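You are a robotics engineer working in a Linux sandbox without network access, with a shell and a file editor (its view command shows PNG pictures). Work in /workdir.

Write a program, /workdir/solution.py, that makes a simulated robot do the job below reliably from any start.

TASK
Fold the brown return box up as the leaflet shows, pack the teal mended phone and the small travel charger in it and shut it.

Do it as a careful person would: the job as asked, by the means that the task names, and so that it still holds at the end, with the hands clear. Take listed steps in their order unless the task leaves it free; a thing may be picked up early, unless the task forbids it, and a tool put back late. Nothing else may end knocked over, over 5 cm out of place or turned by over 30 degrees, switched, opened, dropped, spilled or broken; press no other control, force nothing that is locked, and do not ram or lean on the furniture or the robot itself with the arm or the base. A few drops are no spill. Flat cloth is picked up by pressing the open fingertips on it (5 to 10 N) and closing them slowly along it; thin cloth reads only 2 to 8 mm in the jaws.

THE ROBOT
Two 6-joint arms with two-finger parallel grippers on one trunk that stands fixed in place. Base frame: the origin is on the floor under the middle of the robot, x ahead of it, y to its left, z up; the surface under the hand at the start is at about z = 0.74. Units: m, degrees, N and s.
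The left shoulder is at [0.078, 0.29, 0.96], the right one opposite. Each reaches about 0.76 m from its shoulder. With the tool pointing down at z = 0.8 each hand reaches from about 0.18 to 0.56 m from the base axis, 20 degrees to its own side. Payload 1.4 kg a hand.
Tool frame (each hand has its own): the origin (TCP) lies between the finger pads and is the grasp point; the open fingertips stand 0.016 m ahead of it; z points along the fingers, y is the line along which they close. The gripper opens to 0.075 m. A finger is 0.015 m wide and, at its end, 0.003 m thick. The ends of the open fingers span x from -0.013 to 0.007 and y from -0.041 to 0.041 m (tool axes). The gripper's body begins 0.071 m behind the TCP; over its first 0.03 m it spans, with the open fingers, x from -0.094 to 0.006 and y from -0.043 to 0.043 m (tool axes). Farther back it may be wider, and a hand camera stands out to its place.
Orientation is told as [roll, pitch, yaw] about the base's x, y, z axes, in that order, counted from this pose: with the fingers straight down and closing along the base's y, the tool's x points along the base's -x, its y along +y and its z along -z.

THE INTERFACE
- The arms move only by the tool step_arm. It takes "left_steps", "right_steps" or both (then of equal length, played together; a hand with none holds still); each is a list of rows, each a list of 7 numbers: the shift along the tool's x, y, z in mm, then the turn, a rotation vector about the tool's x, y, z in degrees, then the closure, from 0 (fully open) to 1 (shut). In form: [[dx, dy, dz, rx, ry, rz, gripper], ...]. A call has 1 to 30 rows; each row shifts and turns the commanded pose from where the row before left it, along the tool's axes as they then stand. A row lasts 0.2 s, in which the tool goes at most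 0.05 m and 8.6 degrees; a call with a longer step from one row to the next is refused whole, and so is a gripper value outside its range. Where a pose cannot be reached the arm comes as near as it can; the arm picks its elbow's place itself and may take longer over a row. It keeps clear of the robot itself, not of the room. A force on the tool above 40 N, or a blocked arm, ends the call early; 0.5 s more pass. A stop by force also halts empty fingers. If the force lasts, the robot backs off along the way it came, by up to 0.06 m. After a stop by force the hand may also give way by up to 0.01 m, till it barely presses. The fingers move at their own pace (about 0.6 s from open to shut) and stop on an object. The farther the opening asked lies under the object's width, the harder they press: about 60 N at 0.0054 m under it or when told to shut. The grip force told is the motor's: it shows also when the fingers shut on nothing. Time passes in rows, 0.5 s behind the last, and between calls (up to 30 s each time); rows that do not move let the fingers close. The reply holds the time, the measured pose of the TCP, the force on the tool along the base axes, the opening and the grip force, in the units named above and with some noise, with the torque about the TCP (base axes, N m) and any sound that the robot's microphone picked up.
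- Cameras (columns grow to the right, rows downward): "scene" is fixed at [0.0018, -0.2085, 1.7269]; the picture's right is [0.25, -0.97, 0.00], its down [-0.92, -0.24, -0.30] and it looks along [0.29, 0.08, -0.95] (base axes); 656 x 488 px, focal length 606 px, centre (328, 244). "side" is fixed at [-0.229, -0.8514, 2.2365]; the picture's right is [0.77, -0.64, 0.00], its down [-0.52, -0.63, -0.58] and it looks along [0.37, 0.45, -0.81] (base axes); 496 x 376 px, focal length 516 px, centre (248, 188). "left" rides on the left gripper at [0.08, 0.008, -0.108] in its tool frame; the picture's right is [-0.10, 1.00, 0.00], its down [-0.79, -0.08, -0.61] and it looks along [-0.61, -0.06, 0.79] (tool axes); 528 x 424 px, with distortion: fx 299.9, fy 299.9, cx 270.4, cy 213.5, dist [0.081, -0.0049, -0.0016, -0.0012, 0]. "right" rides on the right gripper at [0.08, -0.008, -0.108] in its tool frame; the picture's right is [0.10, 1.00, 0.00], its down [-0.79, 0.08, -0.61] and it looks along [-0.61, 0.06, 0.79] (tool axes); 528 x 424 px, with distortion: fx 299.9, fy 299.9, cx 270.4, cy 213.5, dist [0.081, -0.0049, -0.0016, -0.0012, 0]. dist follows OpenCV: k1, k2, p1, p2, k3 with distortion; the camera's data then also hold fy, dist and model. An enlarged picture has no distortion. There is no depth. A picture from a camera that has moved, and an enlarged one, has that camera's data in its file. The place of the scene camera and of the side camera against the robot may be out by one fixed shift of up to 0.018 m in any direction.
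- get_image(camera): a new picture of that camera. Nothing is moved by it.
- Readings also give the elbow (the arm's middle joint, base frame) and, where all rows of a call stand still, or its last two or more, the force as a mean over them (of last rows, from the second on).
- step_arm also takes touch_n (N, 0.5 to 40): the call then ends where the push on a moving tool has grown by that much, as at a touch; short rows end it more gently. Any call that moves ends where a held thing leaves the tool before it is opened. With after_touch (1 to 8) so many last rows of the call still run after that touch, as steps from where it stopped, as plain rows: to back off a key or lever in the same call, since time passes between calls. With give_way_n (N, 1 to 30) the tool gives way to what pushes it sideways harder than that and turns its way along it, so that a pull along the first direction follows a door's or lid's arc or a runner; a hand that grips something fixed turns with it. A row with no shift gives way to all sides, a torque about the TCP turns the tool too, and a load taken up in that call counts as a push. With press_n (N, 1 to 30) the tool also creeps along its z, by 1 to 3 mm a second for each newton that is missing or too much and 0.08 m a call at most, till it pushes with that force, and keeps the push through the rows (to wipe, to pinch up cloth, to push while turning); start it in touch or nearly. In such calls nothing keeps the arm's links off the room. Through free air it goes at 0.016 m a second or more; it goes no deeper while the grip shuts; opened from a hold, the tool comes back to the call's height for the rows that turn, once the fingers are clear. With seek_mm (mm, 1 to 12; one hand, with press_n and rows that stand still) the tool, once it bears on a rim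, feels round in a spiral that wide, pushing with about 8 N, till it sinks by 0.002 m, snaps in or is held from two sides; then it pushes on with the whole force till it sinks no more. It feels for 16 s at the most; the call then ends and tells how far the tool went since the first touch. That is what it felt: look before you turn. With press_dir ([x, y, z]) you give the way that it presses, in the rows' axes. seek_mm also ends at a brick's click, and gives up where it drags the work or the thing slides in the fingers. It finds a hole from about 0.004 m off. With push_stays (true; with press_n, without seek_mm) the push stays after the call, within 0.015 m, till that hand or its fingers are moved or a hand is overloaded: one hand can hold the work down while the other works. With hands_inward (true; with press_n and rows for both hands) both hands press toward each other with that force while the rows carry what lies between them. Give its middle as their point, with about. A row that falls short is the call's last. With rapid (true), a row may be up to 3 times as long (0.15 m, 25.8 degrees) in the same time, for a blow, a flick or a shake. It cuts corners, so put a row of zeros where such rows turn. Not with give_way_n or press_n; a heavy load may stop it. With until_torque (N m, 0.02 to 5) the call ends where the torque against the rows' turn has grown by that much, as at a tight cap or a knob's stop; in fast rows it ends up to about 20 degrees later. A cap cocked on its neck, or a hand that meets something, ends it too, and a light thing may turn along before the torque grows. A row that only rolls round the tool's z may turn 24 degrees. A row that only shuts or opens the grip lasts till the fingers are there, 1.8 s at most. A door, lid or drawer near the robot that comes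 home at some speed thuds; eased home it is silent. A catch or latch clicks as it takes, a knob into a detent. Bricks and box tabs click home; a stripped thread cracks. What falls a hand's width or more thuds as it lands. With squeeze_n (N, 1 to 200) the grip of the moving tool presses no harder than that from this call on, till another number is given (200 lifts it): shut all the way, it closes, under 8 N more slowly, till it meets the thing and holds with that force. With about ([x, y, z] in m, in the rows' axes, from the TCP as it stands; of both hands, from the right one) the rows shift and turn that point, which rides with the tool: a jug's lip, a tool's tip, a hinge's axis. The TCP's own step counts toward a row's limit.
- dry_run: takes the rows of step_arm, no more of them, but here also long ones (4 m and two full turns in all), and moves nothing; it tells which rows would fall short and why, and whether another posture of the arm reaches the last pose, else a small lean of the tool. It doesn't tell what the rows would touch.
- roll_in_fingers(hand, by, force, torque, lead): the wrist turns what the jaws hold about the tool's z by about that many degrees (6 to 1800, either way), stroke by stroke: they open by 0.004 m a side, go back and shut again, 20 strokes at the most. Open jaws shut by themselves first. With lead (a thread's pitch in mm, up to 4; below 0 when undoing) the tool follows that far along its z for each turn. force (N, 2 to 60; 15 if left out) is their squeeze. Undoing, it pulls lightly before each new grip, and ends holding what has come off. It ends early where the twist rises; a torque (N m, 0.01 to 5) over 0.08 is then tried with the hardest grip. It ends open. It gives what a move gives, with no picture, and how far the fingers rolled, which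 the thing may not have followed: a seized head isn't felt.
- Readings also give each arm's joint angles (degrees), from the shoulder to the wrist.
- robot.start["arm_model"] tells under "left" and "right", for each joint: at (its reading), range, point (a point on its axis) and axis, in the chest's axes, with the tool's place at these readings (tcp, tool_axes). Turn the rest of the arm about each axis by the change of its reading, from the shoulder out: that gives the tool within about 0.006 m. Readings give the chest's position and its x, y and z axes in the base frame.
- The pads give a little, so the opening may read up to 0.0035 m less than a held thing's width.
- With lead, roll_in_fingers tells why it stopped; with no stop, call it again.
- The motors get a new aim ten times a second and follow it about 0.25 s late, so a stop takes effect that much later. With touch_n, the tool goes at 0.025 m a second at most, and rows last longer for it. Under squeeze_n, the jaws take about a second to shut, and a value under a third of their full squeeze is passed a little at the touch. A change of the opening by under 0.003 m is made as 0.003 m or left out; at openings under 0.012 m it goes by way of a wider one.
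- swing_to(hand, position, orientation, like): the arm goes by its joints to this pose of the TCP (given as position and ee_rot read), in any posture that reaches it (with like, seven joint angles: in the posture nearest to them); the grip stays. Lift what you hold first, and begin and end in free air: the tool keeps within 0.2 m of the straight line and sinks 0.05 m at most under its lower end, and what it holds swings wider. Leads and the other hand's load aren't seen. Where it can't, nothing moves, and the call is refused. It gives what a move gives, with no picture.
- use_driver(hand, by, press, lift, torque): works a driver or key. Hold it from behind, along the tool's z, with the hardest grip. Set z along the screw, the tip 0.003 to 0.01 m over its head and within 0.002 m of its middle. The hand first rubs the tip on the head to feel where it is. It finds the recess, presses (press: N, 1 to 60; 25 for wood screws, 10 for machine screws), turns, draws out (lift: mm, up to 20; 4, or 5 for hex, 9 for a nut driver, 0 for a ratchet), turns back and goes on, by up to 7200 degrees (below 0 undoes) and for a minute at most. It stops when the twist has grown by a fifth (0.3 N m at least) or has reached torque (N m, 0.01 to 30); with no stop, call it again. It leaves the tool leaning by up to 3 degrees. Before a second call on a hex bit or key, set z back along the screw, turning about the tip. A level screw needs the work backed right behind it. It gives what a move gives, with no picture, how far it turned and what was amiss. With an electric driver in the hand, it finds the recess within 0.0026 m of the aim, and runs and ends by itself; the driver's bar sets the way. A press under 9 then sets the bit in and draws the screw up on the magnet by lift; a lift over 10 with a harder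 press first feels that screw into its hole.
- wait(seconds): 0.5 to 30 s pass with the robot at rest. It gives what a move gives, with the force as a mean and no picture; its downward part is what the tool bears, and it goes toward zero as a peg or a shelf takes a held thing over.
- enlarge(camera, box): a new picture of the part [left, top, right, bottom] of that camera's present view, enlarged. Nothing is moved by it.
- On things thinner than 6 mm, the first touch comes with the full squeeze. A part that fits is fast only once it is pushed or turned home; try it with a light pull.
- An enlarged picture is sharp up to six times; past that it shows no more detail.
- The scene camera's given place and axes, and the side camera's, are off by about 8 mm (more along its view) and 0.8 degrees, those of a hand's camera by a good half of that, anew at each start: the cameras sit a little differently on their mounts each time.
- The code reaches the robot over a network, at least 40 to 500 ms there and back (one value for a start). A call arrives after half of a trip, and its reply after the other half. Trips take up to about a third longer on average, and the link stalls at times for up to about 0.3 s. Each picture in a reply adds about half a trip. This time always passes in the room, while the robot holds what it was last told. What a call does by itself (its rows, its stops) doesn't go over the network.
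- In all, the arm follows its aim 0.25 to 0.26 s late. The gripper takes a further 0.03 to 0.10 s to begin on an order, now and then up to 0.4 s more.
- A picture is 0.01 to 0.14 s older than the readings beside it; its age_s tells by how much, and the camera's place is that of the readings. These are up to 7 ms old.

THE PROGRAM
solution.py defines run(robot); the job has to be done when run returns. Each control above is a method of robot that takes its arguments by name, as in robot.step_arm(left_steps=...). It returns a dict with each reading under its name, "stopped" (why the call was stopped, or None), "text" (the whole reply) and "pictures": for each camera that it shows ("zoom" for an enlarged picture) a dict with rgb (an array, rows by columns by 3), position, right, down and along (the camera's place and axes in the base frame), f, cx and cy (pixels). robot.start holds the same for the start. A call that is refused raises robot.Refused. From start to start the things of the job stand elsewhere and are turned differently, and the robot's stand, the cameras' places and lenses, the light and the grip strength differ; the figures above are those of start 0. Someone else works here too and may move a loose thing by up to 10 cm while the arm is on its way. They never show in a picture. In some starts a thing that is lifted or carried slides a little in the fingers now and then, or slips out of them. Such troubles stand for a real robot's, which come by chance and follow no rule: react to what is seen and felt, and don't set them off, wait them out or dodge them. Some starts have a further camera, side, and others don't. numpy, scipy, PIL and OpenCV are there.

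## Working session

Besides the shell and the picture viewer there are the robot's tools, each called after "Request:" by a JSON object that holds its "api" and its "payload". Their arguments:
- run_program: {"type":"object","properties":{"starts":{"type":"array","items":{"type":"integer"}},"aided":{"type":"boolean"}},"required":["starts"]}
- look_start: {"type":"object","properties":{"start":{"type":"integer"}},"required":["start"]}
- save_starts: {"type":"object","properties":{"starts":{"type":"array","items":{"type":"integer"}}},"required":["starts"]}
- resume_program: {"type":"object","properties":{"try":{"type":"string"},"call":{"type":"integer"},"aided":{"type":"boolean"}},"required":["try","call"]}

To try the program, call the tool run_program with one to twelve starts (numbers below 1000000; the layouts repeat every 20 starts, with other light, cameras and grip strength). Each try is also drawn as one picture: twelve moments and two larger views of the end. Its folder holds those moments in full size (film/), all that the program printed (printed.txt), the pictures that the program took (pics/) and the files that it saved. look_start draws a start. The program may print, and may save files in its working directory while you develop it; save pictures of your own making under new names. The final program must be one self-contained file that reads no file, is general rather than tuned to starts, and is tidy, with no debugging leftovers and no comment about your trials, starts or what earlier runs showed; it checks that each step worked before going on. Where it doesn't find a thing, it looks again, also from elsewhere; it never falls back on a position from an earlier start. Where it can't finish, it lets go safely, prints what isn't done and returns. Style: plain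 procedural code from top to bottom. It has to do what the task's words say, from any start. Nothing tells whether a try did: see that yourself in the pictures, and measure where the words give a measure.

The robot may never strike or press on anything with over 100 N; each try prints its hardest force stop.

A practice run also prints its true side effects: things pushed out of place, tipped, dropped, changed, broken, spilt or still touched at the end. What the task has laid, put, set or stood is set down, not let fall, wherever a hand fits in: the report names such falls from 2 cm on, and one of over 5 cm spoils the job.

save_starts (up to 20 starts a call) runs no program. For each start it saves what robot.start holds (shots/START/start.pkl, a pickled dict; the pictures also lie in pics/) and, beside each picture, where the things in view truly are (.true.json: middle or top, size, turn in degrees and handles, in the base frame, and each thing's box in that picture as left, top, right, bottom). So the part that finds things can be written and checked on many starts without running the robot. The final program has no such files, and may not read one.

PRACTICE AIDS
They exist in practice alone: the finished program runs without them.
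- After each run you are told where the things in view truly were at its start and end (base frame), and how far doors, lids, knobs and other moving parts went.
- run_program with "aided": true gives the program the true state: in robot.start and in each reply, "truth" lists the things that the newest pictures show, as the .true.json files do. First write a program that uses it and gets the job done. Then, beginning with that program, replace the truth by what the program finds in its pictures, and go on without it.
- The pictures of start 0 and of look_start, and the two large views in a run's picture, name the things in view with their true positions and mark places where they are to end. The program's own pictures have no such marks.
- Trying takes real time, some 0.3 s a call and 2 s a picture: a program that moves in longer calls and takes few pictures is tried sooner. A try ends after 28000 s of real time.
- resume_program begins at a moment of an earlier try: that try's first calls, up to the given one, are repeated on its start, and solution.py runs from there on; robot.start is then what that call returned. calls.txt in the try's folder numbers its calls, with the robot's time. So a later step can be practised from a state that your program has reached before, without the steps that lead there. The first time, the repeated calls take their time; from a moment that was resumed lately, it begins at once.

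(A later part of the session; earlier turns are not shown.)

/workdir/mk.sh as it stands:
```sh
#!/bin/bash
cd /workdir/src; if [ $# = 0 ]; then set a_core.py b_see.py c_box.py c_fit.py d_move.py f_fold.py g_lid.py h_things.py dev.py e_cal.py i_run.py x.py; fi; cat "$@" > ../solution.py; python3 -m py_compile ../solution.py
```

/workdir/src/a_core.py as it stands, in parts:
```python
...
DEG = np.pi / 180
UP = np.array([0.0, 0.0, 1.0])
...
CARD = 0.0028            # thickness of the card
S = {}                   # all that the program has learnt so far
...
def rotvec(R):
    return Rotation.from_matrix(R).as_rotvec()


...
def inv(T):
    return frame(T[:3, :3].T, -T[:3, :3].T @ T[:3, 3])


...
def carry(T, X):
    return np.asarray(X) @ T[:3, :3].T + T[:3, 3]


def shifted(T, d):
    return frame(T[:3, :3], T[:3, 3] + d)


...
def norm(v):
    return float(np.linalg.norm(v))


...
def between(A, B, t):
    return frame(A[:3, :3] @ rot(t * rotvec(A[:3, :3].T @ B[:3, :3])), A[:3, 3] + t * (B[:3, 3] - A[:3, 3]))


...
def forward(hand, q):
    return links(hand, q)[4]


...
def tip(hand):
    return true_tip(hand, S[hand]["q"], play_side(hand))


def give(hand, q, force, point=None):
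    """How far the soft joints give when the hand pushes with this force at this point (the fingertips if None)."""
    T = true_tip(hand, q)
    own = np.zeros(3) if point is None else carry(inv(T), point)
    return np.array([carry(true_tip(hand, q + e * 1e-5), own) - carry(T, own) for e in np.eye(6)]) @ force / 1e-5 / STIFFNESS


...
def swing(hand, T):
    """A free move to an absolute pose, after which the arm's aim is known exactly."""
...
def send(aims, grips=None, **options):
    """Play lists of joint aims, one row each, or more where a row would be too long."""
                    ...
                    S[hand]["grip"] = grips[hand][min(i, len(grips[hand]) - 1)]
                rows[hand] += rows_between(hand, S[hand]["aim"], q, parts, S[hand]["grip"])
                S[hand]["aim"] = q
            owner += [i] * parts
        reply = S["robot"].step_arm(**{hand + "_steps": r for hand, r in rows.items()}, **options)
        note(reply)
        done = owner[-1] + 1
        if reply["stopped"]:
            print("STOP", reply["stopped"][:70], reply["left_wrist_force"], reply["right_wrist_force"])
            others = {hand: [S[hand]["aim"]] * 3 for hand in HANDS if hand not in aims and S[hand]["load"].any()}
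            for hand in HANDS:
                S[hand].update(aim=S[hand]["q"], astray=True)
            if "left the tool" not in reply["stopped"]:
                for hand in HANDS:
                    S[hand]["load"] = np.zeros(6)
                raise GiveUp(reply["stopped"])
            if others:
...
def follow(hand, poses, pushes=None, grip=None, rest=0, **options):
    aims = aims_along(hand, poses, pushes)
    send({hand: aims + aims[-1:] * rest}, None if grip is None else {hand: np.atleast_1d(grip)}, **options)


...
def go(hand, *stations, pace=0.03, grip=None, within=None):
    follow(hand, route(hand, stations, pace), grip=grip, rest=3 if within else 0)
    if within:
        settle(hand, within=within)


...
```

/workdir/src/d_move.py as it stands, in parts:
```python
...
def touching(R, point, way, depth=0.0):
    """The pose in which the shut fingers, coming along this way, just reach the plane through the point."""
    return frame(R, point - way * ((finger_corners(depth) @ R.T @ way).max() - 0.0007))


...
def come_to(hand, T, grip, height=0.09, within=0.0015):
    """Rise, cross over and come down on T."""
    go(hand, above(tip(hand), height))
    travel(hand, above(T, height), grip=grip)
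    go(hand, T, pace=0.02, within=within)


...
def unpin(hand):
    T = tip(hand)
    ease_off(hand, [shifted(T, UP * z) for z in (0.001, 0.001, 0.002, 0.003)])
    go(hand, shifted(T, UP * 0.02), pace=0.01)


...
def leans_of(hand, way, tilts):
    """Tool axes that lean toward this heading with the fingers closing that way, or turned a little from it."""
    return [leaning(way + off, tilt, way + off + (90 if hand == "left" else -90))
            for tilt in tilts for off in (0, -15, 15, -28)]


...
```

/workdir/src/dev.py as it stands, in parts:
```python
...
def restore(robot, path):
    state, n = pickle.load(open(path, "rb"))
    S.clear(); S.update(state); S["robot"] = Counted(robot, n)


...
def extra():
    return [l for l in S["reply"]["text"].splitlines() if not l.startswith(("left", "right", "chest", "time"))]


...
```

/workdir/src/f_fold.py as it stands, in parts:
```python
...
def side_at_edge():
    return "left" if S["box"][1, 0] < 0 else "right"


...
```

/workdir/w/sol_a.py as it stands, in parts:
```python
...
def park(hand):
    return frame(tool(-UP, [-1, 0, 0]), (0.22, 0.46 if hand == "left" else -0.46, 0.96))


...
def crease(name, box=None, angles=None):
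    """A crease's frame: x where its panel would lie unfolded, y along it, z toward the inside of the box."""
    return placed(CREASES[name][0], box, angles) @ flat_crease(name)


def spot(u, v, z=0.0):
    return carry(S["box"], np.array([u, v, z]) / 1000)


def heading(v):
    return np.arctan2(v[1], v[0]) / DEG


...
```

Request:
{"api": "run_program", "payload": {"starts": [6,0,1], "aided": true}}

```text
start 6: the program ran to its end; ended at 130 s after 83 calls; force stops 0; side effects: none; picture: runs/093_start6/film.png
truly, at the start (base frame, m): brown return box middle [0.405, 0.143, 0.747], turned -92.0 degrees; teal mended phone middle [0.484, -0.181, 0.754], turned -107.0 degrees; brown return box inside top [0.407, 0.143, 0.749], turned -92.0 degrees; small travel charger middle [0.29, -0.237, 0.757], turned 96.0 degrees; brown return box left front ear middle [0.327, 0.247, 0.747], turned to -0.0 degrees (shut 90.0, open 0.0); brown return box left side middle [0.409, 0.244, 0.747], turned to -0.0 degrees (shut 90.0, open 0.0); brown return box inner wall middle [0.278, 0.148, 0.747], turned to 0.0 degrees (shut 90.0, open 0.0); brown return box left back ear middle [0.489, 0.241, 0.747], turned to 0.0 degrees (shut 90.0, open 0.0); brown return box wall top middle [0.301, 0.147, 0.747], turned to 0.0 degrees (shut 90.0, open 0.0); brown return box front wall middle [0.324, 0.146, 0.747], turned to -0.0 degrees (shut 90.0, open 0.0)
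truly, at the end (base frame, m): brown return box middle [0.405, 0.142, 0.747], turned -92.0 degrees; teal mended phone middle [0.484, -0.181, 0.754], turned -107.0 degrees; brown return box inside top [0.406, 0.142, 0.749], turned -92.0 degrees; small travel charger middle [0.29, -0.237, 0.757], turned 96.0 degrees; brown return box left front ear middle [0.326, 0.246, 0.747], turned to -0.0 degrees (shut 90.0, open 0.0); brown return box left side middle [0.408, 0.244, 0.747], turned to -0.0 degrees (shut 90.0, open 0.0); brown return box inner wall middle [0.278, 0.147, 0.747], turned to 0.0 degrees (shut 90.0, open 0.0); brown return box wall top middle [0.3, 0.146, 0.747], turned to 0.0 degrees (shut 90.0, open 0.0); brown return box front wall middle [0.323, 0.145, 0.747], turned to 0.0 degrees (shut 90.0, open 0.0); brown return box left back ear middle [0.489, 0.24, 0.747], turned to -0.0 degrees (shut 90.0, open 0.0)
truly, parts that move: brown return box left front ear turns from 90 (shut) to 0 (open) degrees: -0 at the start, -0 to -0 on the way, -0 at the end; brown return box left side turns from 90 (shut) to 0 (open) degrees: -0 at the start, -0 to -0 on the way, -0 at the end; brown return box inner wall turns from 90 (shut) to 0 (open) degrees: 0 at the start, 0 to 0 on the way, 0 at the end; brown return box left back ear turns from 90 (shut) to 0 (open) degrees: 0 at the start, 0 to 0 on the way, -0 at the end; brown return box wall top turns from 90 (shut) to 0 (open) degrees: 0 at the start, 0 to 0 on the way, 0 at the end; brown return box front wall turns from 90 (shut) to 0 (open) degrees: -0 at the start, -0 to -0 on the way, 0 at the end; brown return box right front ear turns from 90 (shut) to 0 (open) degrees: -0 at the start, -0 to -0 on the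 way, 0 at the end; brown return box right side turns from 90 (shut) to 0 (open) degrees: 0 at the start, 0 to 0 on the way, 0 at the end
cal 0.59 2.2 [(7, 5), (7, 5)] edge 0.216 3
STOP stopped in row 11 (right hand): the arm was blocked; the commanded pos [0.4, -0.3, 0.9] [1.7, -0.9, 3.2]
Could not first this time: stopped in row 11 (right hand): the arm was blocked; the commanded pose is now the measured one
60 first: m98/100 at 413,147,-92 err -0,0,0
STOP stopped in row 12 (right hand): the arm was blocked; the commanded pos [-0.7, 0.3, -0.2] [1.1, -0.9, 3.9]
Could not first this time: stopped in row 12 (right hand): the arm was blocked; the commanded pose is now the measured one
83 first: m98/100 at 413,146,-92 err -1,0,0
NOT DONE: could not first

start 0: the program ran to its end; ended at 554 s after 317 calls; force stops 0; side effects: none; picture: runs/093_start0/film.png
truly, at the start (base frame, m): brown return box middle [0.461, 0.104, 0.747], turned 41.0 degrees; teal mended phone middle [0.468, -0.189, 0.754], turned 89.0 degrees; brown return box inside top [0.46, 0.105, 0.749], turned 41.0 degrees; small travel charger middle [0.251, -0.179, 0.757], turned -36.0 degrees; brown return box left lid wing middle [0.287, 0.165, 0.747], turned to 0.0 degrees (shut 90.0, open 0.0); brown return box left back ear middle [0.332, 0.099, 0.747], turned to 0.0 degrees (shut 90.0, open 0.0); brown return box lid middle [0.358, 0.223, 0.747], turned to -0.0 degrees (shut 90.0, open 0.0); brown return box back wall middle [0.408, 0.165, 0.747], turned to -0.0 degrees (shut 90.0, open 0.0); brown return box lid flap middle [0.311, 0.277, 0.747], turned to -0.0 degrees (shut 90.0, open 0.0); brown return box left side middle [0.384, 0.037, 0.747], turned to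 -0.0 degrees (shut 90.0, open 0.0); brown return box right lid wing middle [0.425, 0.284, 0.747], turned to 0.0 degrees (shut 90.0, open 0.0); brown return box right back ear middle [0.484, 0.23, 0.747], turned to 0.0 degrees (shut 90.0, open 0.0); brown return box left front ear middle [0.438, -0.025, 0.747], turned to -0.0 degrees (shut 90.0, open 0.0); brown return box right side middle [0.537, 0.17, 0.747], turned to 0.0 degrees (shut 90.0, open 0.0); brown return box front wall middle [0.514, 0.042, 0.747], turned to -0.0 degrees (shut 90.0, open 0.0); brown return box wall top middle [0.529, 0.025, 0.747], turned to 0.0 degrees (shut 90.0, open 0.0)
truly, at the end (base frame, m): brown return box middle [0.386, 0.132, 0.748], turned -1.0 degrees; teal mended phone middle [0.468, -0.189, 0.754], turned 89.0 degrees; brown return box inside top [0.386, 0.133, 0.749], turned -1.0 degrees; small travel charger middle [0.251, -0.179, 0.757], turned -36.0 degrees; brown return box left lid wing middle [0.296, 0.292, 0.746], turned to 0.0 degrees (shut 90.0, open 0.0); brown return box lid flap middle [0.388, 0.36, 0.744], turned to -0.0 degrees (shut 90.0, open 0.0); brown return box lid middle [0.387, 0.289, 0.746], turned to -0.6 degrees (shut 90.0, open 0.0); brown return box left back ear middle [0.319, 0.189, 0.774], turned to 93.0 degrees (shut 90.0, open 0.0); brown return box back wall middle [0.387, 0.213, 0.747], turned to -0.6 degrees (shut 90.0, open 0.0); brown return box right lid wing middle [0.479, 0.29, 0.746], turned to 1.3 degrees (shut 90.0, open 0.0); brown return box left side middle [0.297, 0.133, 0.766], turned to 69.0 degrees (shut 90.0, open 0.0); brown return box right back ear middle [0.471, 0.188, 0.777], turned to 93.0 degrees (shut 90.0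, open 0.0); brown return box left front ear middle [0.319, 0.072, 0.774], turned to 84.3 degrees (shut 90.0, open 0.0); leaflet middle [0.617, -0.301, 0.879], turned -93.0 degrees
truly, parts that move: brown return box left lid wing turns from 90 (shut) to 0 (open) degrees: 0 at the start, 0 to 0 on the way, 0 at the end; brown return box left back ear turns from 90 (shut) to 0 (open) degrees: 0 at the start, -0.1 to 168.9 on the way, 93 at the end; brown return box lid turns from 90 (shut) to 0 (open) degrees: -0 at the start, -0.6 to 0.6 on the way, -0.6 at the end; brown return box back wall turns from 90 (shut) to 0 (open) degrees: -0 at the start, -0.6 to 2.6 on the way, -0.6 at the end; brown return box lid flap turns from 90 (shut) to 0 (open) degrees: -0 at the start, -0 to -0 on the way, -0 at the end; brown return box left side turns from 90 (shut) to 0 (open) degrees: -0 at the start, -0 to 133.9 on the way, 69 at the end; brown return box right lid wing turns from 90 (shut) to 0 (open) degrees: 0 at the start, 0 to 1.4 on the way, 1.3 at the end; brown return box right back ear turns from 90 (shut) to 0 (open) degrees: 0 at the start, -2.7 to 168.8 on the way, 93 at the end
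cal 0.73 3.4 [(7, 3), (7, 6)] edge 0.199 -2
54 lay the blank by the board's edge: m100/80 at 427,120,80 err -1,-0,-0
STOP stopped in row 11 (right hand): the arm was blocked; the commanded pos [-0.8, -0.2, -0.5] [-0.2, -2.6, 3.6]
Could not first this time: stopped in row 11 (right hand): the arm was blocked; the commanded pose is now the measured one
77 first: m99/80 at 427,119,80 err -1,0,1
113 first: m99/80 at 428,117,80 err 0,1,0 Rside 75(74)
130 move the box: m100/75 at 413,151,88 err -1,0,0
172 second: m99/73 at 415,158,89 err -1,-0,1 Lside 70
189 move the box: m97/82 at 377,132,0 err 0,0,1
    fall short: row 5, 6, 7 (row 5: joint 4 at its end (1 is at the shoulder); short by 0.008 m and 2.0 degrees; another posture of the arm reaches the last pose)
    fall short: row 7 (row 7: the arm would meet the robot's body; short by 0.008 m and 0.0 degrees; another posture of the arm reaches the last pose)
Could not ears this time: something is in the way of the left hand
290 ears: m99/81 at 378,135,-0 err 0,1,1 LfrE 80(84!) LbkE 94(93) Rside 45 RbkE 95(93)
Could not ears this time: something is in the way of the left hand
STOP stopped in row 2 (left hand): the held thing left the tool; the comman [3.2, -1.1, 0.8] [0.1, -1.0, 3.2]
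317 ears: m98/82 at 378,135,-0 err -1,-0,1 Rside 34
NOT DONE: could not ears

start 1: the program ran to its end; ended at 438 s after 270 calls; force stops 0; side effects: none; picture: runs/093_start1/film.png
truly, at the start (base frame, m): brown return box middle [0.468, 0.18, 0.747], turned -55.0 degrees; teal mended phone middle [0.472, -0.236, 0.754], turned 148.0 degrees; brown return box inside top [0.469, 0.181, 0.749], turned -55.0 degrees; small travel charger middle [0.416, -0.12, 0.757], turned -45.0 degrees; brown return box left side middle [0.41, 0.263, 0.747], turned to -0.0 degrees (shut 90.0, open 0.0); brown return box left front ear middle [0.342, 0.215, 0.747], turned to -0.0 degrees (shut 90.0, open 0.0); brown return box left back ear middle [0.476, 0.309, 0.747], turned to 0.0 degrees (shut 90.0, open 0.0); brown return box left lid wing middle [0.546, 0.346, 0.747], turned to 0.0 degrees (shut 90.0, open 0.0); brown return box front wall middle [0.401, 0.133, 0.747], turned to -0.0 degrees (shut 90.0, open 0.0); brown return box back wall middle [0.534, 0.227, 0.747], turned to -0.0 degrees (shut 90.0, open 0.0); brown return box wall top middle [0.382, 0.12, 0.747], turned to 0.0 degrees (shut 90.0, open 0.0); brown return box inner wall middle [0.364, 0.107, 0.747], turned to 0.0 degrees (shut 90.0, open 0.0); brown return box lid middle [0.596, 0.27, 0.747], turned to -0.0 degrees (shut 90.0, open 0.0)
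truly, at the end (base frame, m): brown return box middle [0.398, 0.17, 0.748], turned -1.0 degrees; teal mended phone middle [0.472, -0.236, 0.754], turned 148.0 degrees; brown return box inside top [0.398, 0.172, 0.749], turned -1.0 degrees; small travel charger middle [0.416, -0.119, 0.757], turned -45.0 degrees; brown return box left lid wing middle [0.309, 0.331, 0.747], turned to 1.4 degrees (shut 90.0, open 0.0); brown return box lid flap middle [0.401, 0.399, 0.746], turned to -0.0 degrees (shut 90.0, open 0.0); brown return box lid middle [0.4, 0.327, 0.747], turned to -0.2 degrees (shut 90.0, open 0.0); brown return box left back ear middle [0.33, 0.227, 0.774], turned to 95.0 degrees (shut 90.0, open 0.0); brown return box back wall middle [0.399, 0.251, 0.747], turned to -0.4 degrees (shut 90.0, open 0.0); brown return box left side middle [0.309, 0.171, 0.766], turned to 66.4 degrees (shut 90.0, open 0.0); brown return box right lid wing middle [0.491, 0.329, 0.747], turned to 0.0 degrees (shut 90.0, open 0.0); brown return box right back ear middle [0.467, 0.226, 0.774], turned to 92.7 degrees (shut 90.0, open 0.0); brown return box left front ear middle [0.33, 0.109, 0.775], turned to 82.4 degrees (shut 90.0, open 0.0); brown return box right side middle [0.487, 0.169, 0.766], turned to 68.4 degrees (shut 90.0, open 0.0)
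truly, parts that move: brown return box left side turns from 90 (shut) to 0 (open) degrees: -0 at the start, -0 to 134.2 on the way, 66.4 at the end; brown return box left front ear turns from 90 (shut) to 0 (open) degrees: -0 at the start, -0.5 to 149.5 on the way, 82.4 at the end; brown return box left back ear turns from 90 (shut) to 0 (open) degrees: 0 at the start, -0.5 to 172 on the way, 95 at the end; brown return box left lid wing turns from 90 (shut) to 0 (open) degrees: 0 at the start, 0 to 1.5 on the way, 1.4 at the end; brown return box front wall turns from 90 (shut) to 0 (open) degrees: -0 at the start, -1 to 1.8 on the way, 0 at the end; brown return box back wall turns from 90 (shut) to 0 (open) degrees: -0 at the start, -0.5 to 2.3 on the way, -0.4 at the end; brown return box wall top turns from 90 (shut) to 0 (open) degrees: 0 at the start, -0.2 to 0.3 on the way, -0.2 at the end; brown return box inner wall turns from 90 (shut) to 0 (open) degrees: 0 at the start, 0 to 0.7 on the way, 0.2 at the end
cal 0.74 2.6 [(7, 4), (7, 5)] edge 0.242 0
54 lay the blank by the board's edge: m99/100 at 374,159,-82 err -0,-0,-0
88 first: m100/100 at 381,153,-82 err -0,0,0 Lside 70(69)
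105 move the box: m100/100 at 379,199,-90 err 0,0,-0
149 second: m99/100 at 382,205,-91 err -1,-0,-0 Rside 70(71)
166 move the box: m99/100 at 387,171,-1 err 1,1,0
267 ears: m98/100 at 389,171,-1 err 0,-0,0 LfrE 80(82) LbkE 94(95) RfrE 78 RbkE 92(93)
    fall short: row 4, 5, 6, 7 (row 4: joint 4 at its end (1 is at the shoulder); short by 0.033 m and 8.0 degrees; another posture of the arm reaches the last pose)
    fall short: row 4, 5, 6, 7 (row 4: joint 4 at its end (1 is at the shoulder); short by 0.056 m and 13.0 degrees; another posture of the arm reaches the last pose)
Could not front this time: the left hand cannot reach its work
270 front: m100/100 at 389,171,-1 err 0,-0,1
NOT DONE: could not front
```

```bash
cd /workdir && diff runs/089_start6/solution.py runs/093_start6/solution.py; sed -n 36,62p runs/093_start6/calls.txt | tr '\n' ';'; echo; sed -n 36,50p runs/089_start6/calls.txt | tr '\n' ';'; ls runs/093_start6 runs/093_start6/film
```

```text
972c972,974
<     return max(short_rows(S["robot"].dry_run(**{hand + "_steps": rows})["text"]), default=0) <= 6
---
>     text = S["robot"].dry_run(**{hand + "_steps": rows})["text"]
>     if max(short_rows(text), default=0) > 6: print("   ", re.findall(r"fall short.*", text)[0][:230])
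>     return max(short_rows(text), default=0) <= 6
981d982
<         print("   not clear", hand, round(margin))
1136c1137
<         S["before"] = box_state()
---
>         ckpt(str(S["robot"].n))
1306c1307
<     peak = 168 if end == "back" else 134
---
>     peak = 168 if end == "back" else 152
1324a1326
>     peek(name + " start", "left", "right")
1335c1337
<     return [(side, end) for end, least in (("back", 82), ("front", 55)) for side in SIDES if S["angles"][f"{side} {end} ear"] < least]
---
>     return [(side, end) for end, least in (("back", 82), ("front", 76)) for side in SIDES if S["angles"][f"{side} {end} ear"] < least]
1340c1342
<     for end, v in (("back", -30), ("front", -125)):
---
>     for end, v in (("back", -82), ("front", -125)):
1345a1348
>             withdraw("left")
1347,1348c1350
<     for hand in HANDS:
<         withdraw(hand)
---
>     withdraw("right")
1435c1437
<     poses, pushes, _ = astride([(91, 6, 5, 19, 38, 44), (91, 16, 12, 19, 33, 44), (91, 58, 12, 19, 14, 44)], (3, 9))
---
>     poses, pushes, _ = astride([(91, 6, 5, 19, 38, 44), (91, 16, 12, 19, 33, 44), (91, 58, 12, 19, 14, 44), (90, 72, 13, 19, 11, 44)], (3, 9, 3))
1441c1443
<     poses, pushes, _ = astride([(91, 58, 12, 19, 14, 44), (91, 80, 14, 20, 10, 44)], (5,))
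---
>     poses, pushes, _ = astride([(90, 72, 13, 19, 11, 44), (90, 84, 14, 20, 10, 44)], (3,))
1507a1510
>     peek("raised", "right")
1509a1513
>     peek("pushed", "right")
1812c1816
<         s += f" {h[0]}tip {carry(inv(S['box']), tip(h)[:3, 3]) * 1000} w {S[h]['width'] * 1000:.1f} F {np.array(S['reply'][h + '_wrist_force'])}"
---
>         s += f" {h[0]}{np.int32(np.round(inbox_(tip(h)[:3, 3])))} w{S[h]['width'] * 1000:.0f} Fz{S['reply'][h + '_wrist_force'][2]:.0f}"
1814c1818
<     s += " | " + ", ".join(f"{abbr(short(k))} {v['now']:.0f}" for k, v in t.items() if "now" in v and abs(v["now"]) > 2.9)
---
>     s += " | " + ", ".join(f"{abbr(short(k))} {v['now']:.0f}" for k, v in sorted(t.items()) if "now" in v and abs(v["now"]) > 2.9 and not any(w in k for w in S.get("mute", ["back ear"])))
2079c2083
<     S["peeks"] = ["slot", "raised", "capped", "sloped", "squeezed"]
---
>     S["peeks"] = ["raised", "pushed", "capped", "sloped", "squeezed"]
36 61.9 s enlarge;37 62.6 s enlarge;38 62.8 s dry_run;39 63.6 s step_arm;40 68.9 s step_arm;41 70.7 s step_arm;42 71.5 s step_arm;43 72.5 s step_arm;44 73.3 s step_arm;45 76.6 s step_arm;46 77.7 s step_arm;47 78.9 s step_arm;48 80.5 s step_arm;49 81.4 s step_arm;50 82.2 s step_arm;51 83.2 s step_arm;52 84.1 s swing_to;53 85.1 s step_arm;54 86.3 s step_arm;55 88.0 s step_arm;56 90.0 s step_arm;57 91.0 s step_arm;58 95.5 s step_arm;59 96.3 s swing_to;60 96.5 s enlarge;61 96.9 s dry_run;62 97.7 s step_arm;
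36 62.2 s enlarge;37 63.0 s enlarge;38 63.2 s dry_run;39 64.1 s step_arm;40 69.1 s step_arm;41 71.0 s step_arm;42 71.9 s step_arm;43 72.7 s step_arm;44 73.5 s step_arm;45 76.3 s step_arm;46 77.2 s step_arm;47 79.6 s step_arm;48 81.8 s step_arm;49 82.7 s step_arm;50 83.5 s step_arm;runs/093_start6:
calls.txt
ck.txt
ck_60.pkl
ck_83.pkl
ck_cal.pkl
film
film.png
p_0060_0_first.pkl
p_0060_0_first.png
p_0083_0_first.pkl
p_0083_0_first.png
pics
printed.txt
solution.py

runs/093_start6/film:
00_0s.png
01_9s.png
02_22s.png
03_30s.png
04_42s.png
05_56s.png
06_69s.png
07_82s.png
08_95s.png
09_102s.png
10_117s.png
11_130s.png
```

View /workdir/runs/093_start6/film.png

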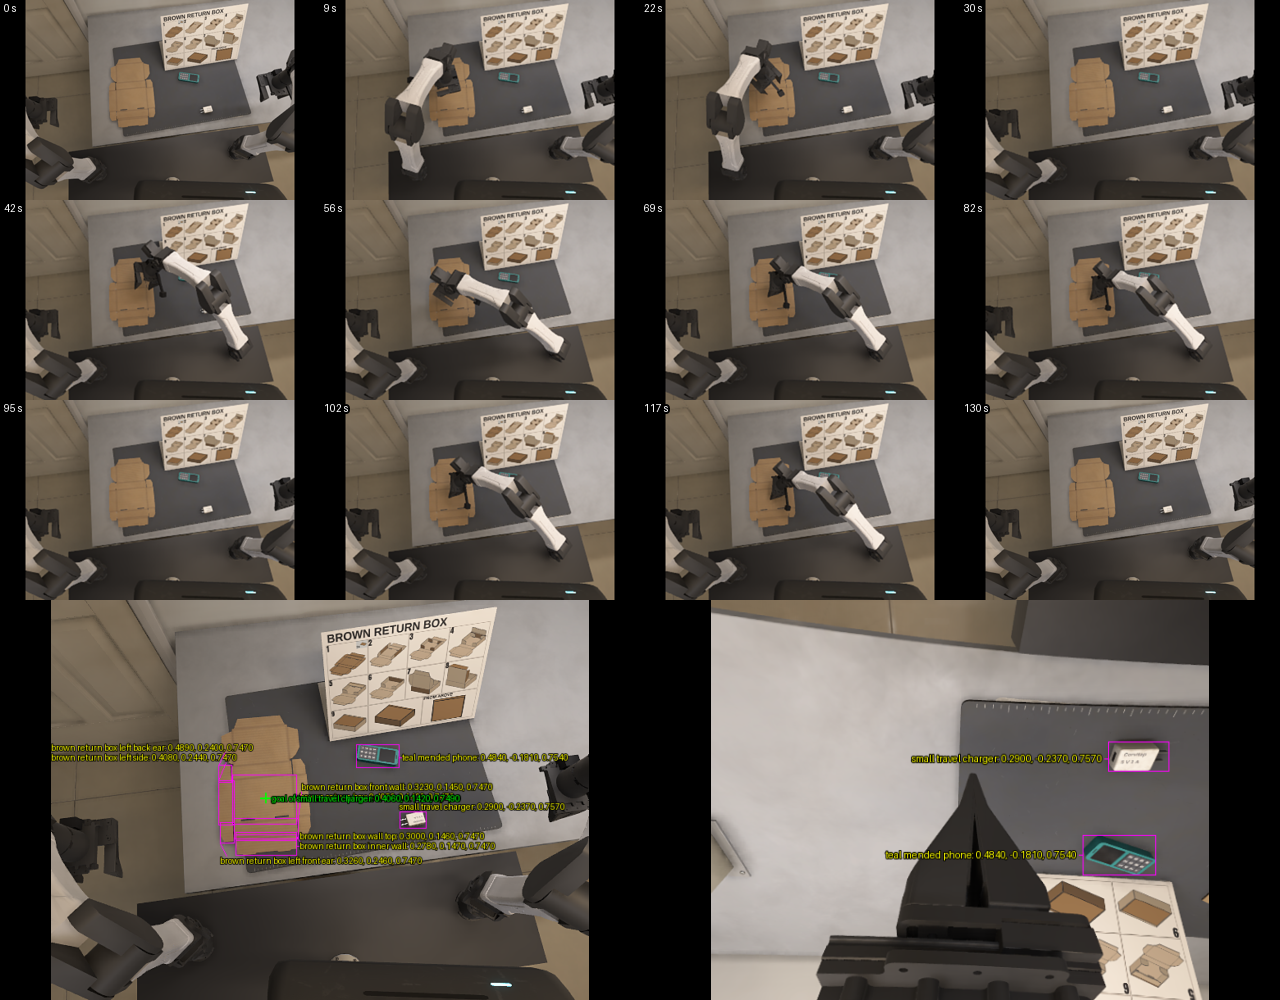

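```bash
cd /workdir && cat > src/x.py <<'E'


def run(robot):
    restore(robot, "/workdir/runs/093_start6/ck_cal.pkl")
    H = crease(side_at_edge() + " side")
    out = heading(H[:3, 0])
    hand = "right"
    first = True
    for tilt, force, ramp, rest in ((40, 18, 6, 2), (40, 18, 6, 0), (40, 18, 3, 10), (40, 12, 6, 10), (40, 8, 6, 10), (40, 25, 6, 0), (40, 18, 15, 0), (48, 20, 6, 10), (20, 18, 6, 10), (20, 28, 6, 10)):
        R = leans_of("right", out + 180, (tilt,))[0]
        poses = [shifted(touching(R, carry(H, (-0.07, 0, CARD / 2)), -UP), UP * z) for z in (0.008, 0)]
        come_to(hand, poses[0], 1.0, 0.03, 0.002)
        forces = np.r_[0, 0, 0, np.linspace(2, force, ramp)]
        way = [between(poses[0], poses[1], min(1, (i + 1) / 3)) for i in range(len(forces))]
        try:
            follow(hand, way, [[(-UP * f, None)] for f in forces], rest=rest)
            D = inv(forward(hand, S[hand]["q"])) @ forward(hand, S[hand]["aim"])
            print(tilt, force, ramp, rest, "ok gap", round(norm(D[:3, 3]) * 1000), round(norm(rotvec(D[:3, :3])) / DEG), end=" ")
            send({hand: [S[hand]["aim"]] * 12})
            print("still ok")
            unpin(hand)
        except GiveUp as e:
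            print(tilt, force, ramp, rest, "blocked")
            if first: print(extra()); first = False
            go(hand, shifted(tip(hand), UP * 0.03))
            swing(hand, shifted(poses[0], UP * 0.04))
E
./mk.sh
```

```text
(no output)
```

Request:
{"api": "resume_program", "payload": {"try": "093_start6", "call": 37, "aided": true}}

```text
start 6: the program crashed; ended at 182 s after 75 calls; force stops 0; side effects: return box is still touched; picture: runs/094_start6/film.png
truly, at the start (base frame, m): brown return box middle [0.405, 0.143, 0.747], turned -92.0 degrees; teal mended phone middle [0.484, -0.181, 0.754], turned -107.0 degrees; brown return box inside top [0.407, 0.143, 0.749], turned -92.0 degrees; small travel charger middle [0.29, -0.237, 0.757], turned 96.0 degrees; brown return box left front ear middle [0.327, 0.247, 0.747], turned to -0.0 degrees (shut 90.0, open 0.0); brown return box left side middle [0.409, 0.244, 0.747], turned to -0.0 degrees (shut 90.0, open 0.0); brown return box inner wall middle [0.278, 0.148, 0.747], turned to 0.0 degrees (shut 90.0, open 0.0); brown return box left back ear middle [0.489, 0.241, 0.747], turned to 0.0 degrees (shut 90.0, open 0.0); brown return box wall top middle [0.301, 0.147, 0.747], turned to 0.0 degrees (shut 90.0, open 0.0); brown return box front wall middle [0.324, 0.146, 0.747], turned to -0.0 degrees (shut 90.0, open 0.0)
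truly, at the end (base frame, m): brown return box middle [0.408, 0.14, 0.747], turned -91.0 degrees; teal mended phone middle [0.484, -0.181, 0.754], turned -107.0 degrees; brown return box inside top [0.409, 0.14, 0.749], turned -91.0 degrees; small travel charger middle [0.29, -0.237, 0.757], turned 96.0 degrees; brown return box front wall middle [0.326, 0.141, 0.747], turned to 0.0 degrees (shut 90.0, open 0.0); brown return box wall top middle [0.304, 0.141, 0.747], turned to -0.0 degrees (shut 90.0, open 0.0); brown return box right side middle [0.406, 0.038, 0.747], turned to 0.0 degrees (shut 90.0, open 0.0); brown return box back wall middle [0.489, 0.139, 0.747], turned to -0.0 degrees (shut 90.0, open 0.0); brown return box inner wall middle [0.281, 0.141, 0.747], turned to -0.0 degrees (shut 90.0, open 0.0); brown return box right front ear middle [0.324, 0.04, 0.747], turned to 0.0 degrees (shut 90.0, open 0.0); brown return box left side middle [0.409, 0.241, 0.747], turned to -0.0 degrees (shut 90.0, open 0.0); brown return box left front ear middle [0.327, 0.242, 0.747], turned to -0.0 degrees (shut 90.0, open 0.0); brown return box right back ear middle [0.487, 0.038, 0.747], turned to 0.0 degrees (shut 90.0, open 0.0); brown return box left back ear middle [0.49, 0.239, 0.747], turned to -0.0 degrees (shut 90.0, open 0.0); brown return box lid middle [0.565, 0.138, 0.747], turned to -0.0 degrees (shut 90.0, open 0.0); brown return box right lid wing middle [0.566, 0.046, 0.747], turned to 0.0 degrees (shut 90.0, open 0.0)
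truly, parts that move: brown return box left front ear turns from 90 (shut) to 0 (open) degrees: -0 at the start, -0 to -0 on the way, -0 at the end; brown return box left side turns from 90 (shut) to 0 (open) degrees: -0 at the start, -0 to -0 on the way, -0 at the end; brown return box inner wall turns from 90 (shut) to 0 (open) degrees: 0 at the start, 0 to 0 on the way, -0 at the end; brown return box left back ear turns from 90 (shut) to 0 (open) degrees: 0 at the start, 0 to 0 on the way, -0 at the end; brown return box wall top turns from 90 (shut) to 0 (open) degrees: 0 at the start, 0 to 0 on the way, -0 at the end; brown return box front wall turns from 90 (shut) to 0 (open) degrees: -0 at the start, -0 to -0 on the way, 0 at the end; brown return box right front ear turns from 90 (shut) to 0 (open) degrees: -0 at the start, -0 to -0 on the way, 0 at the end; brown return box right side turns from 90 (shut) to 0 (open) degrees: 0 at the start, 0 to 0 on the way, 0 at the end
40 18 6 2 ok gap 133 20 still ok
40 18 6 0 ok gap 142 22 still ok
40 18 3 10 ok gap 141 22 still ok
40 12 6 10 ok gap 100 15 still ok
40 8 6 10 ok gap 73 11 still ok
STOP stopped in row 9 (right hand): the arm was blocked; the commanded pose [0.1, -0.6, -0.9] [0.6, 0.5, 3.8]
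40 25 6 0 blocked
['stops so far: 1', 'stopped in row 9 (right hand): the arm was blocked; the commanded pose is now the measured one']
40 18 15 0 ok gap 131 20 still ok
STOP stopped in row 19 (right hand): the arm was blocked; the commanded pos [-0.3, -0.1, 0.4] [1.3, -0.9, 2.7]
48 20 6 10 blocked
Traceback (most recent call last):
  File "solution.py", line 2087, in run
    come_to(hand, poses[0], 1.0, 0.03, 0.002)
    ~~~~~~~^^^^^^^^^^^^^^^^^^^^^^^^^^^^^^^^^^
  File "solution.py", line 1007, in come_to
    go(hand, T, pace=0.02, within=within)
    ~~^^^^^^^^^^^^^^^^^^^^^^^^^^^^^^^^^^^
  File "solution.py", line 355, in go
    settle(hand, within=within)
    ~~~~~~^^^^^^^^^^^^^^^^^^^^^
  File "solution.py", line 342, in settle
    raise GiveUp(f"something is in the way of the {hand} hand")
<run_path>.GiveUp: something is in the way of the right hand
```

```bash
cd /workdir && cat > src/x.py <<'E'


def run(robot):
    restore(robot, "/workdir/runs/093_start6/ck_cal.pkl")
    H = crease(side_at_edge() + " side")
    out = heading(H[:3, 0])
    hand = "right"
    for tilt, steps, rest in ((48, (6, 12, 17, 21, 24, 27), 1), (48, (10, 20, 26), 1), (40, (18, 18.5, 19), 2), (40, (19,), 2), (40, (20,), 2), (40, (21,), 0), (48, (17,), 2), (48, (18,), 2), (48, (19,), 2), (15, (24, 30), 2), (15, (30,), 2)):
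        R = leans_of("right", out + 180, (tilt,))[0]
        poses = [shifted(touching(R, carry(H, (-0.07, 0, CARD / 2)), -UP), UP * z) for z in (0.008, 0)]
        swing(hand, shifted(poses[0], UP * 0.03))
        go(hand, poses[0], grip=1.0, within=0.002)
        last = 0
        print(tilt, end=": ")
        try:
            for force in steps:
                forces = np.r_[[0, 0, 0][:3 * (last == 0)], np.linspace(last + 2, force, 6)]
                way = [between(poses[0], poses[1], min(1, (i + 1) / 3) if last == 0 else 1) for i in range(len(forces))]
                last = force
                follow(hand, way, [[(-UP * f, None)] for f in forces], rest=rest)
                D = inv(forward(hand, S[hand]["q"])) @ forward(hand, S[hand]["aim"])
                print(f"{force}:{norm(D[:3, 3]) * 1000:.0f}/{np.abs(S[hand]['aim'] - S[hand]['q']).max() / DEG:.0f}/{S['reply']['right_wrist_force'][2]:.0f}", end=" ")
            print()
            unpin(hand)
        except GiveUp as e:
            print("  blocked at", force)
            go(hand, shifted(tip(hand), UP * 0.03))
E
./mk.sh
```

```text
(no output)
```

Request:
{"api": "resume_program", "payload": {"try": "093_start6", "call": 37, "aided": true}}

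```text
start 6: the program crashed; ended at 160 s after 70 calls; force stops 0; side effects: return box is still touched; picture: runs/095_start6/film.png
truly, at the start (base frame, m): brown return box middle [0.405, 0.143, 0.747], turned -92.0 degrees; teal mended phone middle [0.484, -0.181, 0.754], turned -107.0 degrees; brown return box inside top [0.407, 0.143, 0.749], turned -92.0 degrees; small travel charger middle [0.29, -0.237, 0.757], turned 96.0 degrees; brown return box left front ear middle [0.327, 0.247, 0.747], turned to -0.0 degrees (shut 90.0, open 0.0); brown return box left side middle [0.409, 0.244, 0.747], turned to -0.0 degrees (shut 90.0, open 0.0); brown return box inner wall middle [0.278, 0.148, 0.747], turned to 0.0 degrees (shut 90.0, open 0.0); brown return box left back ear middle [0.489, 0.241, 0.747], turned to 0.0 degrees (shut 90.0, open 0.0); brown return box wall top middle [0.301, 0.147, 0.747], turned to 0.0 degrees (shut 90.0, open 0.0); brown return box front wall middle [0.324, 0.146, 0.747], turned to -0.0 degrees (shut 90.0, open 0.0)
truly, at the end (base frame, m): brown return box middle [0.406, 0.143, 0.747], turned -92.0 degrees; teal mended phone middle [0.484, -0.181, 0.754], turned -107.0 degrees; brown return box inside top [0.407, 0.143, 0.749], turned -92.0 degrees; small travel charger middle [0.29, -0.237, 0.757], turned 96.0 degrees; brown return box front wall middle [0.324, 0.145, 0.747], turned to 0.0 degrees (shut 90.0, open 0.0); brown return box wall top middle [0.302, 0.146, 0.747], turned to -0.0 degrees (shut 90.0, open 0.0); brown return box right side middle [0.402, 0.041, 0.747], turned to 0.1 degrees (shut 90.0, open 0.0); brown return box back wall middle [0.487, 0.14, 0.747], turned to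 0.0 degrees (shut 90.0, open 0.0); brown return box right front ear middle [0.32, 0.044, 0.747], turned to 0.0 degrees (shut 90.0, open 0.0); brown return box inner wall middle [0.279, 0.147, 0.747], turned to -0.0 degrees (shut 90.0, open 0.0); brown return box left side middle [0.409, 0.244, 0.747], turned to -0.0 degrees (shut 90.0, open 0.0); brown return box left front ear middle [0.326, 0.246, 0.747], turned to -0.0 degrees (shut 90.0, open 0.0); brown return box right back ear middle [0.483, 0.039, 0.747], turned to 0.0 degrees (shut 90.0, open 0.0); brown return box left back ear middle [0.489, 0.241, 0.747], turned to 0.0 degrees (shut 90.0, open 0.0); brown return box lid middle [0.563, 0.138, 0.747], turned to -0.0 degrees (shut 90.0, open 0.0); brown return box right lid wing middle [0.562, 0.046, 0.747], turned to 0.0 degrees (shut 90.0, open 0.0)
truly, parts that move: brown return box left front ear turns from 90 (shut) to 0 (open) degrees: -0 at the start, -0 to -0 on the way, -0 at the end; brown return box left side turns from 90 (shut) to 0 (open) degrees: -0 at the start, -0 to -0 on the way, -0 at the end; brown return box inner wall turns from 90 (shut) to 0 (open) degrees: 0 at the start, 0 to 0 on the way, -0 at the end; brown return box left back ear turns from 90 (shut) to 0 (open) degrees: 0 at the start, 0 to 0 on the way, 0 at the end; brown return box wall top turns from 90 (shut) to 0 (open) degrees: 0 at the start, 0 to 0 on the way, -0 at the end; brown return box front wall turns from 90 (shut) to 0 (open) degrees: -0 at the start, -0 to -0 on the way, 0 at the end; brown return box back wall turns from 90 (shut) to 0 (open) degrees: -0 at the start, -0 to -0 on the way, 0 at the end; brown return box right side turns from 90 (shut) to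 0 (open) degrees: 0.1 at the start, 0.1 to 0.1 on the way, 0.1 at the end
48: 6:51/4/8 12:66/6/10 17:100/8/15 STOP stopped in row 7 (right hand): the arm was blocked; the commanded pose [-0.7, -0.3, 0.0] [1.4, 0.2, 2.1]
  blocked at 21
48: 10:79/6/12 STOP stopped in row 7 (right hand): the arm was blocked; the commanded pose [-0.5, 0.5, 0.0] [0.4, 0.0, 2.2]
  blocked at 20
40: STOP stopped in row 11 (right hand): the arm was blocked; the commanded pos [-0.4, 0.8, -0.9] [2.3, -0.8, 3.0]
  blocked at 18
40: STOP stopped in row 11 (right hand): the arm was blocked; the commanded pos [-0.2, -0.1, 0.6] [0.8, -0.8, 4.0]
  blocked at 19
40: STOP stopped in row 11 (right hand): the arm was blocked; the commanded pos [0.1, -0.1, -0.1] [0.9, -1.2, 3.5]
  blocked at 20
40: STOP stopped in row 9 (right hand): the arm was blocked; the commanded pose [0.0, -0.4, -0.3] [0.8, -0.2, 3.0]
  blocked at 21
48: 17:135/10/20 
48: 18:137/11/20 
48: STOP stopped in row 11 (right hand): the arm was blocked; the commanded pos [-0.7, 0.0, 0.4] [0.9, 0.0, 2.1]
  blocked at 19
Traceback (most recent call last):
  File "solution.py", line 2087, in run
    go(hand, poses[0], grip=1.0, within=0.002)
    ~~^^^^^^^^^^^^^^^^^^^^^^^^^^^^^^^^^^^^^^^^
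  File "solution.py", line 355, in go
    settle(hand, within=within)
    ~~~~~~^^^^^^^^^^^^^^^^^^^^^
  File "solution.py", line 342, in settle
    raise GiveUp(f"something is in the way of the {hand} hand")
<run_path>.GiveUp: something is in the way of the right hand
```

```bash
cd /workdir && cat > src/x.py <<'E'


def run(robot):
    restore(robot, "/workdir/runs/093_start6/ck_cal.pkl")
    H = crease(side_at_edge() + " side")
    out = heading(H[:3, 0])
    for hand, way, tilt, step in (("right", out + 180, 48, 0.7), ("right", out + 180, 35, 0.7), ("right", out + 180, 48, 3), ("left", out, 45, 1), ("left", out, 25, 1.5), ("left", out, 0, 2)):
        R = leans_of(hand, way, (tilt,))[0]
        T = touching(R, spot(0, -85, 1.4), -UP)
        try:
            if hand == "left" and tilt == 45: swing("right", park("right"))
            swing(hand, shifted(T, UP * 0.04))
            go(hand, shifted(T, UP * 0.008), grip=1.0, within=0.002)
            follow(hand, [T] * 6, [[(-UP * f, None)] for f in (0, 0, 2, 4, 6, 8)], rest=1)
            base, unit_load, seen = S[hand]["aim"], give(hand, S[hand]["q"], -UP), ""
            for more in np.arange(step, 36, step):
                aim = base + unit_load * more
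                D = inv(forward(hand, S[hand]["q"])) @ forward(hand, aim)
                plan = f"F{8 + more:.0f} gap {norm(D[:3, 3]) * 1000:.0f} turn {norm(rotvec(D[:3, :3])) / DEG:.0f} {(aim - S[hand]['q']) / DEG}"
                send({hand: [aim] * 2})
                seen = plan + f" Fz {S['reply'][hand + '_wrist_force'][2]}"
        except GiveUp as e:
            print(hand, tilt, "last ok", seen, "\n     failed", plan, str(e)[18:60])
        go(hand, shifted(tip(hand), UP * 0.03))
E
sed -i 's/^            print("STOP", reply/            if not S.get("quiet"): print("STOP", reply/' src/a_core.py; sed -i 's/^    H = crease(side_at_edge() + " side")$/    S["quiet"] = 1; H = crease(side_at_edge() + " side")/' src/x.py
./mk.sh
```

```text
(no output)
```

Request:
{"api": "resume_program", "payload": {"try": "093_start6", "call": 37, "aided": true}}

```text
start 6: the program ran to its end; ended at 235 s after 157 calls; force stops 3, the hardest at 42 N; side effects: none; picture: runs/096_start6/film.png
truly, at the start (base frame, m): brown return box middle [0.405, 0.143, 0.747], turned -92.0 degrees; teal mended phone middle [0.484, -0.181, 0.754], turned -107.0 degrees; brown return box inside top [0.407, 0.143, 0.749], turned -92.0 degrees; small travel charger middle [0.29, -0.237, 0.757], turned 96.0 degrees; brown return box left front ear middle [0.327, 0.247, 0.747], turned to -0.0 degrees (shut 90.0, open 0.0); brown return box left side middle [0.409, 0.244, 0.747], turned to -0.0 degrees (shut 90.0, open 0.0); brown return box inner wall middle [0.278, 0.148, 0.747], turned to 0.0 degrees (shut 90.0, open 0.0); brown return box left back ear middle [0.489, 0.241, 0.747], turned to 0.0 degrees (shut 90.0, open 0.0); brown return box wall top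 middle [0.301, 0.147, 0.747], turned to 0.0 degrees (shut 90.0, open 0.0); brown return box front wall middle [0.324, 0.146, 0.747], turned to -0.0 degrees (shut 90.0, open 0.0)
truly, at the end (base frame, m): brown return box middle [0.407, 0.146, 0.748], turned -92.0 degrees; teal mended phone middle [0.484, -0.181, 0.754], turned -107.0 degrees; brown return box inside top [0.409, 0.146, 0.749], turned -92.0 degrees; small travel charger middle [0.29, -0.237, 0.757], turned 96.0 degrees; brown return box front wall middle [0.326, 0.149, 0.747], turned to 0.0 degrees (shut 90.0, open 0.0); brown return box wall top middle [0.303, 0.15, 0.748], turned to 0.5 degrees (shut 90.0, open 0.0); brown return box inner wall middle [0.281, 0.151, 0.748], turned to 0.0 degrees (shut 90.0, open 0.0); brown return box right front ear middle [0.32, 0.048, 0.748], turned to 0.1 degrees (shut 90.0, open 0.0); brown return box left front ear middle [0.329, 0.25, 0.747], turned to -0.0 degrees (shut 90.0, open 0.0); brown return box right side middle [0.403, 0.045, 0.748], turned to 0.0 degrees (shut 90.0, open 0.0); brown return box left side middle [0.412, 0.247, 0.748], turned to -0.0 degrees (shut 90.0, open 0.0); brown return box back wall middle [0.488, 0.142, 0.748], turned to -0.0 degrees (shut 90.0, open 0.0); brown return box right back ear middle [0.483, 0.041, 0.748], turned to -0.0 degrees (shut 90.0, open 0.0); brown return box left back ear middle [0.492, 0.243, 0.748], turned to -0.0 degrees (shut 90.0, open 0.0); brown return box lid middle [0.564, 0.139, 0.747], turned to 0.0 degrees (shut 90.0, open 0.0); brown return box right lid wing middle [0.563, 0.048, 0.747], turned to -0.0 degrees (shut 90.0, open 0.0)
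truly, parts that move: brown return box left front ear turns from 90 (shut) to 0 (open) degrees: -0 at the start, -0 to -0 on the way, -0 at the end; brown return box left side turns from 90 (shut) to 0 (open) degrees: -0 at the start, -0 to -0 on the way, -0 at the end; brown return box inner wall turns from 90 (shut) to 0 (open) degrees: 0 at the start, 0 to 0 on the way, 0 at the end; brown return box left back ear turns from 90 (shut) to 0 (open) degrees: 0 at the start, 0 to 0 on the way, -0 at the end; brown return box wall top turns from 90 (shut) to 0 (open) degrees: 0 at the start, 0 to 0.5 on the way, 0.5 at the end; brown return box front wall turns from 90 (shut) to 0 (open) degrees: -0 at the start, -0 to -0 on the way, 0 at the end; brown return box right front ear turns from 90 (shut) to 0 (open) degrees: -0 at the start, -0 to 0.1 on the way, 0.1 at the end; brown return box right side turns from 90 (shut) to 0 (open) degrees: 0 at the start, 0 to 0 on the way, 0 at the end
right 48 last ok F21 gap 148 turn 26 [ 0.8  8.   3.7 12.3 12.  -3.3] Fz 25.0 
     failed F22 gap 153 turn 27 [ 0.8  8.3  3.7 12.8 12.3 -3.5] right hand): the arm was blocked; the comm
right 35 last ok F25 gap 154 turn 26 [ 0.2  9.1  4.7  9.6 12.7 -3.2] Fz 28.7 
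     failed F26 gap 157 turn 26 [ 0.2  9.1  5.1  9.6 13.  -3.2] right hand): the arm was blocked (hand on 
right 48 last ok F20 gap 149 turn 26 [ 0.5  8.1  3.9 12.4 10.8 -3.3] Fz 24.9 
     failed F23 gap 166 turn 29 [ 0.5  9.1  4.1 14.3 12.4 -3.8] right hand): the arm was blocked; the comm
left 45 last ok F35 gap 100 turn 25 [ -0.5   6.7   2.6  -8.6 -24.5   6.2] Fz 39.7 
     failed F36 gap 102 turn 26 [ -0.4   6.9   2.3  -8.8 -25.    6.3] left hand): the force on the tool passed i
left 25 last ok F36 gap 82 turn 18 [ -0.1   7.    3.5  -5.2 -16.8   3.7] Fz 34.7 
     failed F38 gap 85 turn 18 [ -0.    7.3   3.7  -5.4 -17.4   3.9] left hand): the force on the tool passed i
left 0 last ok F40 gap 59 turn 4 [ -0.2   8.1   3.8 -10.   -3.6  -0.1] Fz 39.4 
     failed F42 gap 62 turn 4 [ -0.1   8.5   4.  -10.5  -3.8  -0.2] left hand): the force on the tool passed i
```

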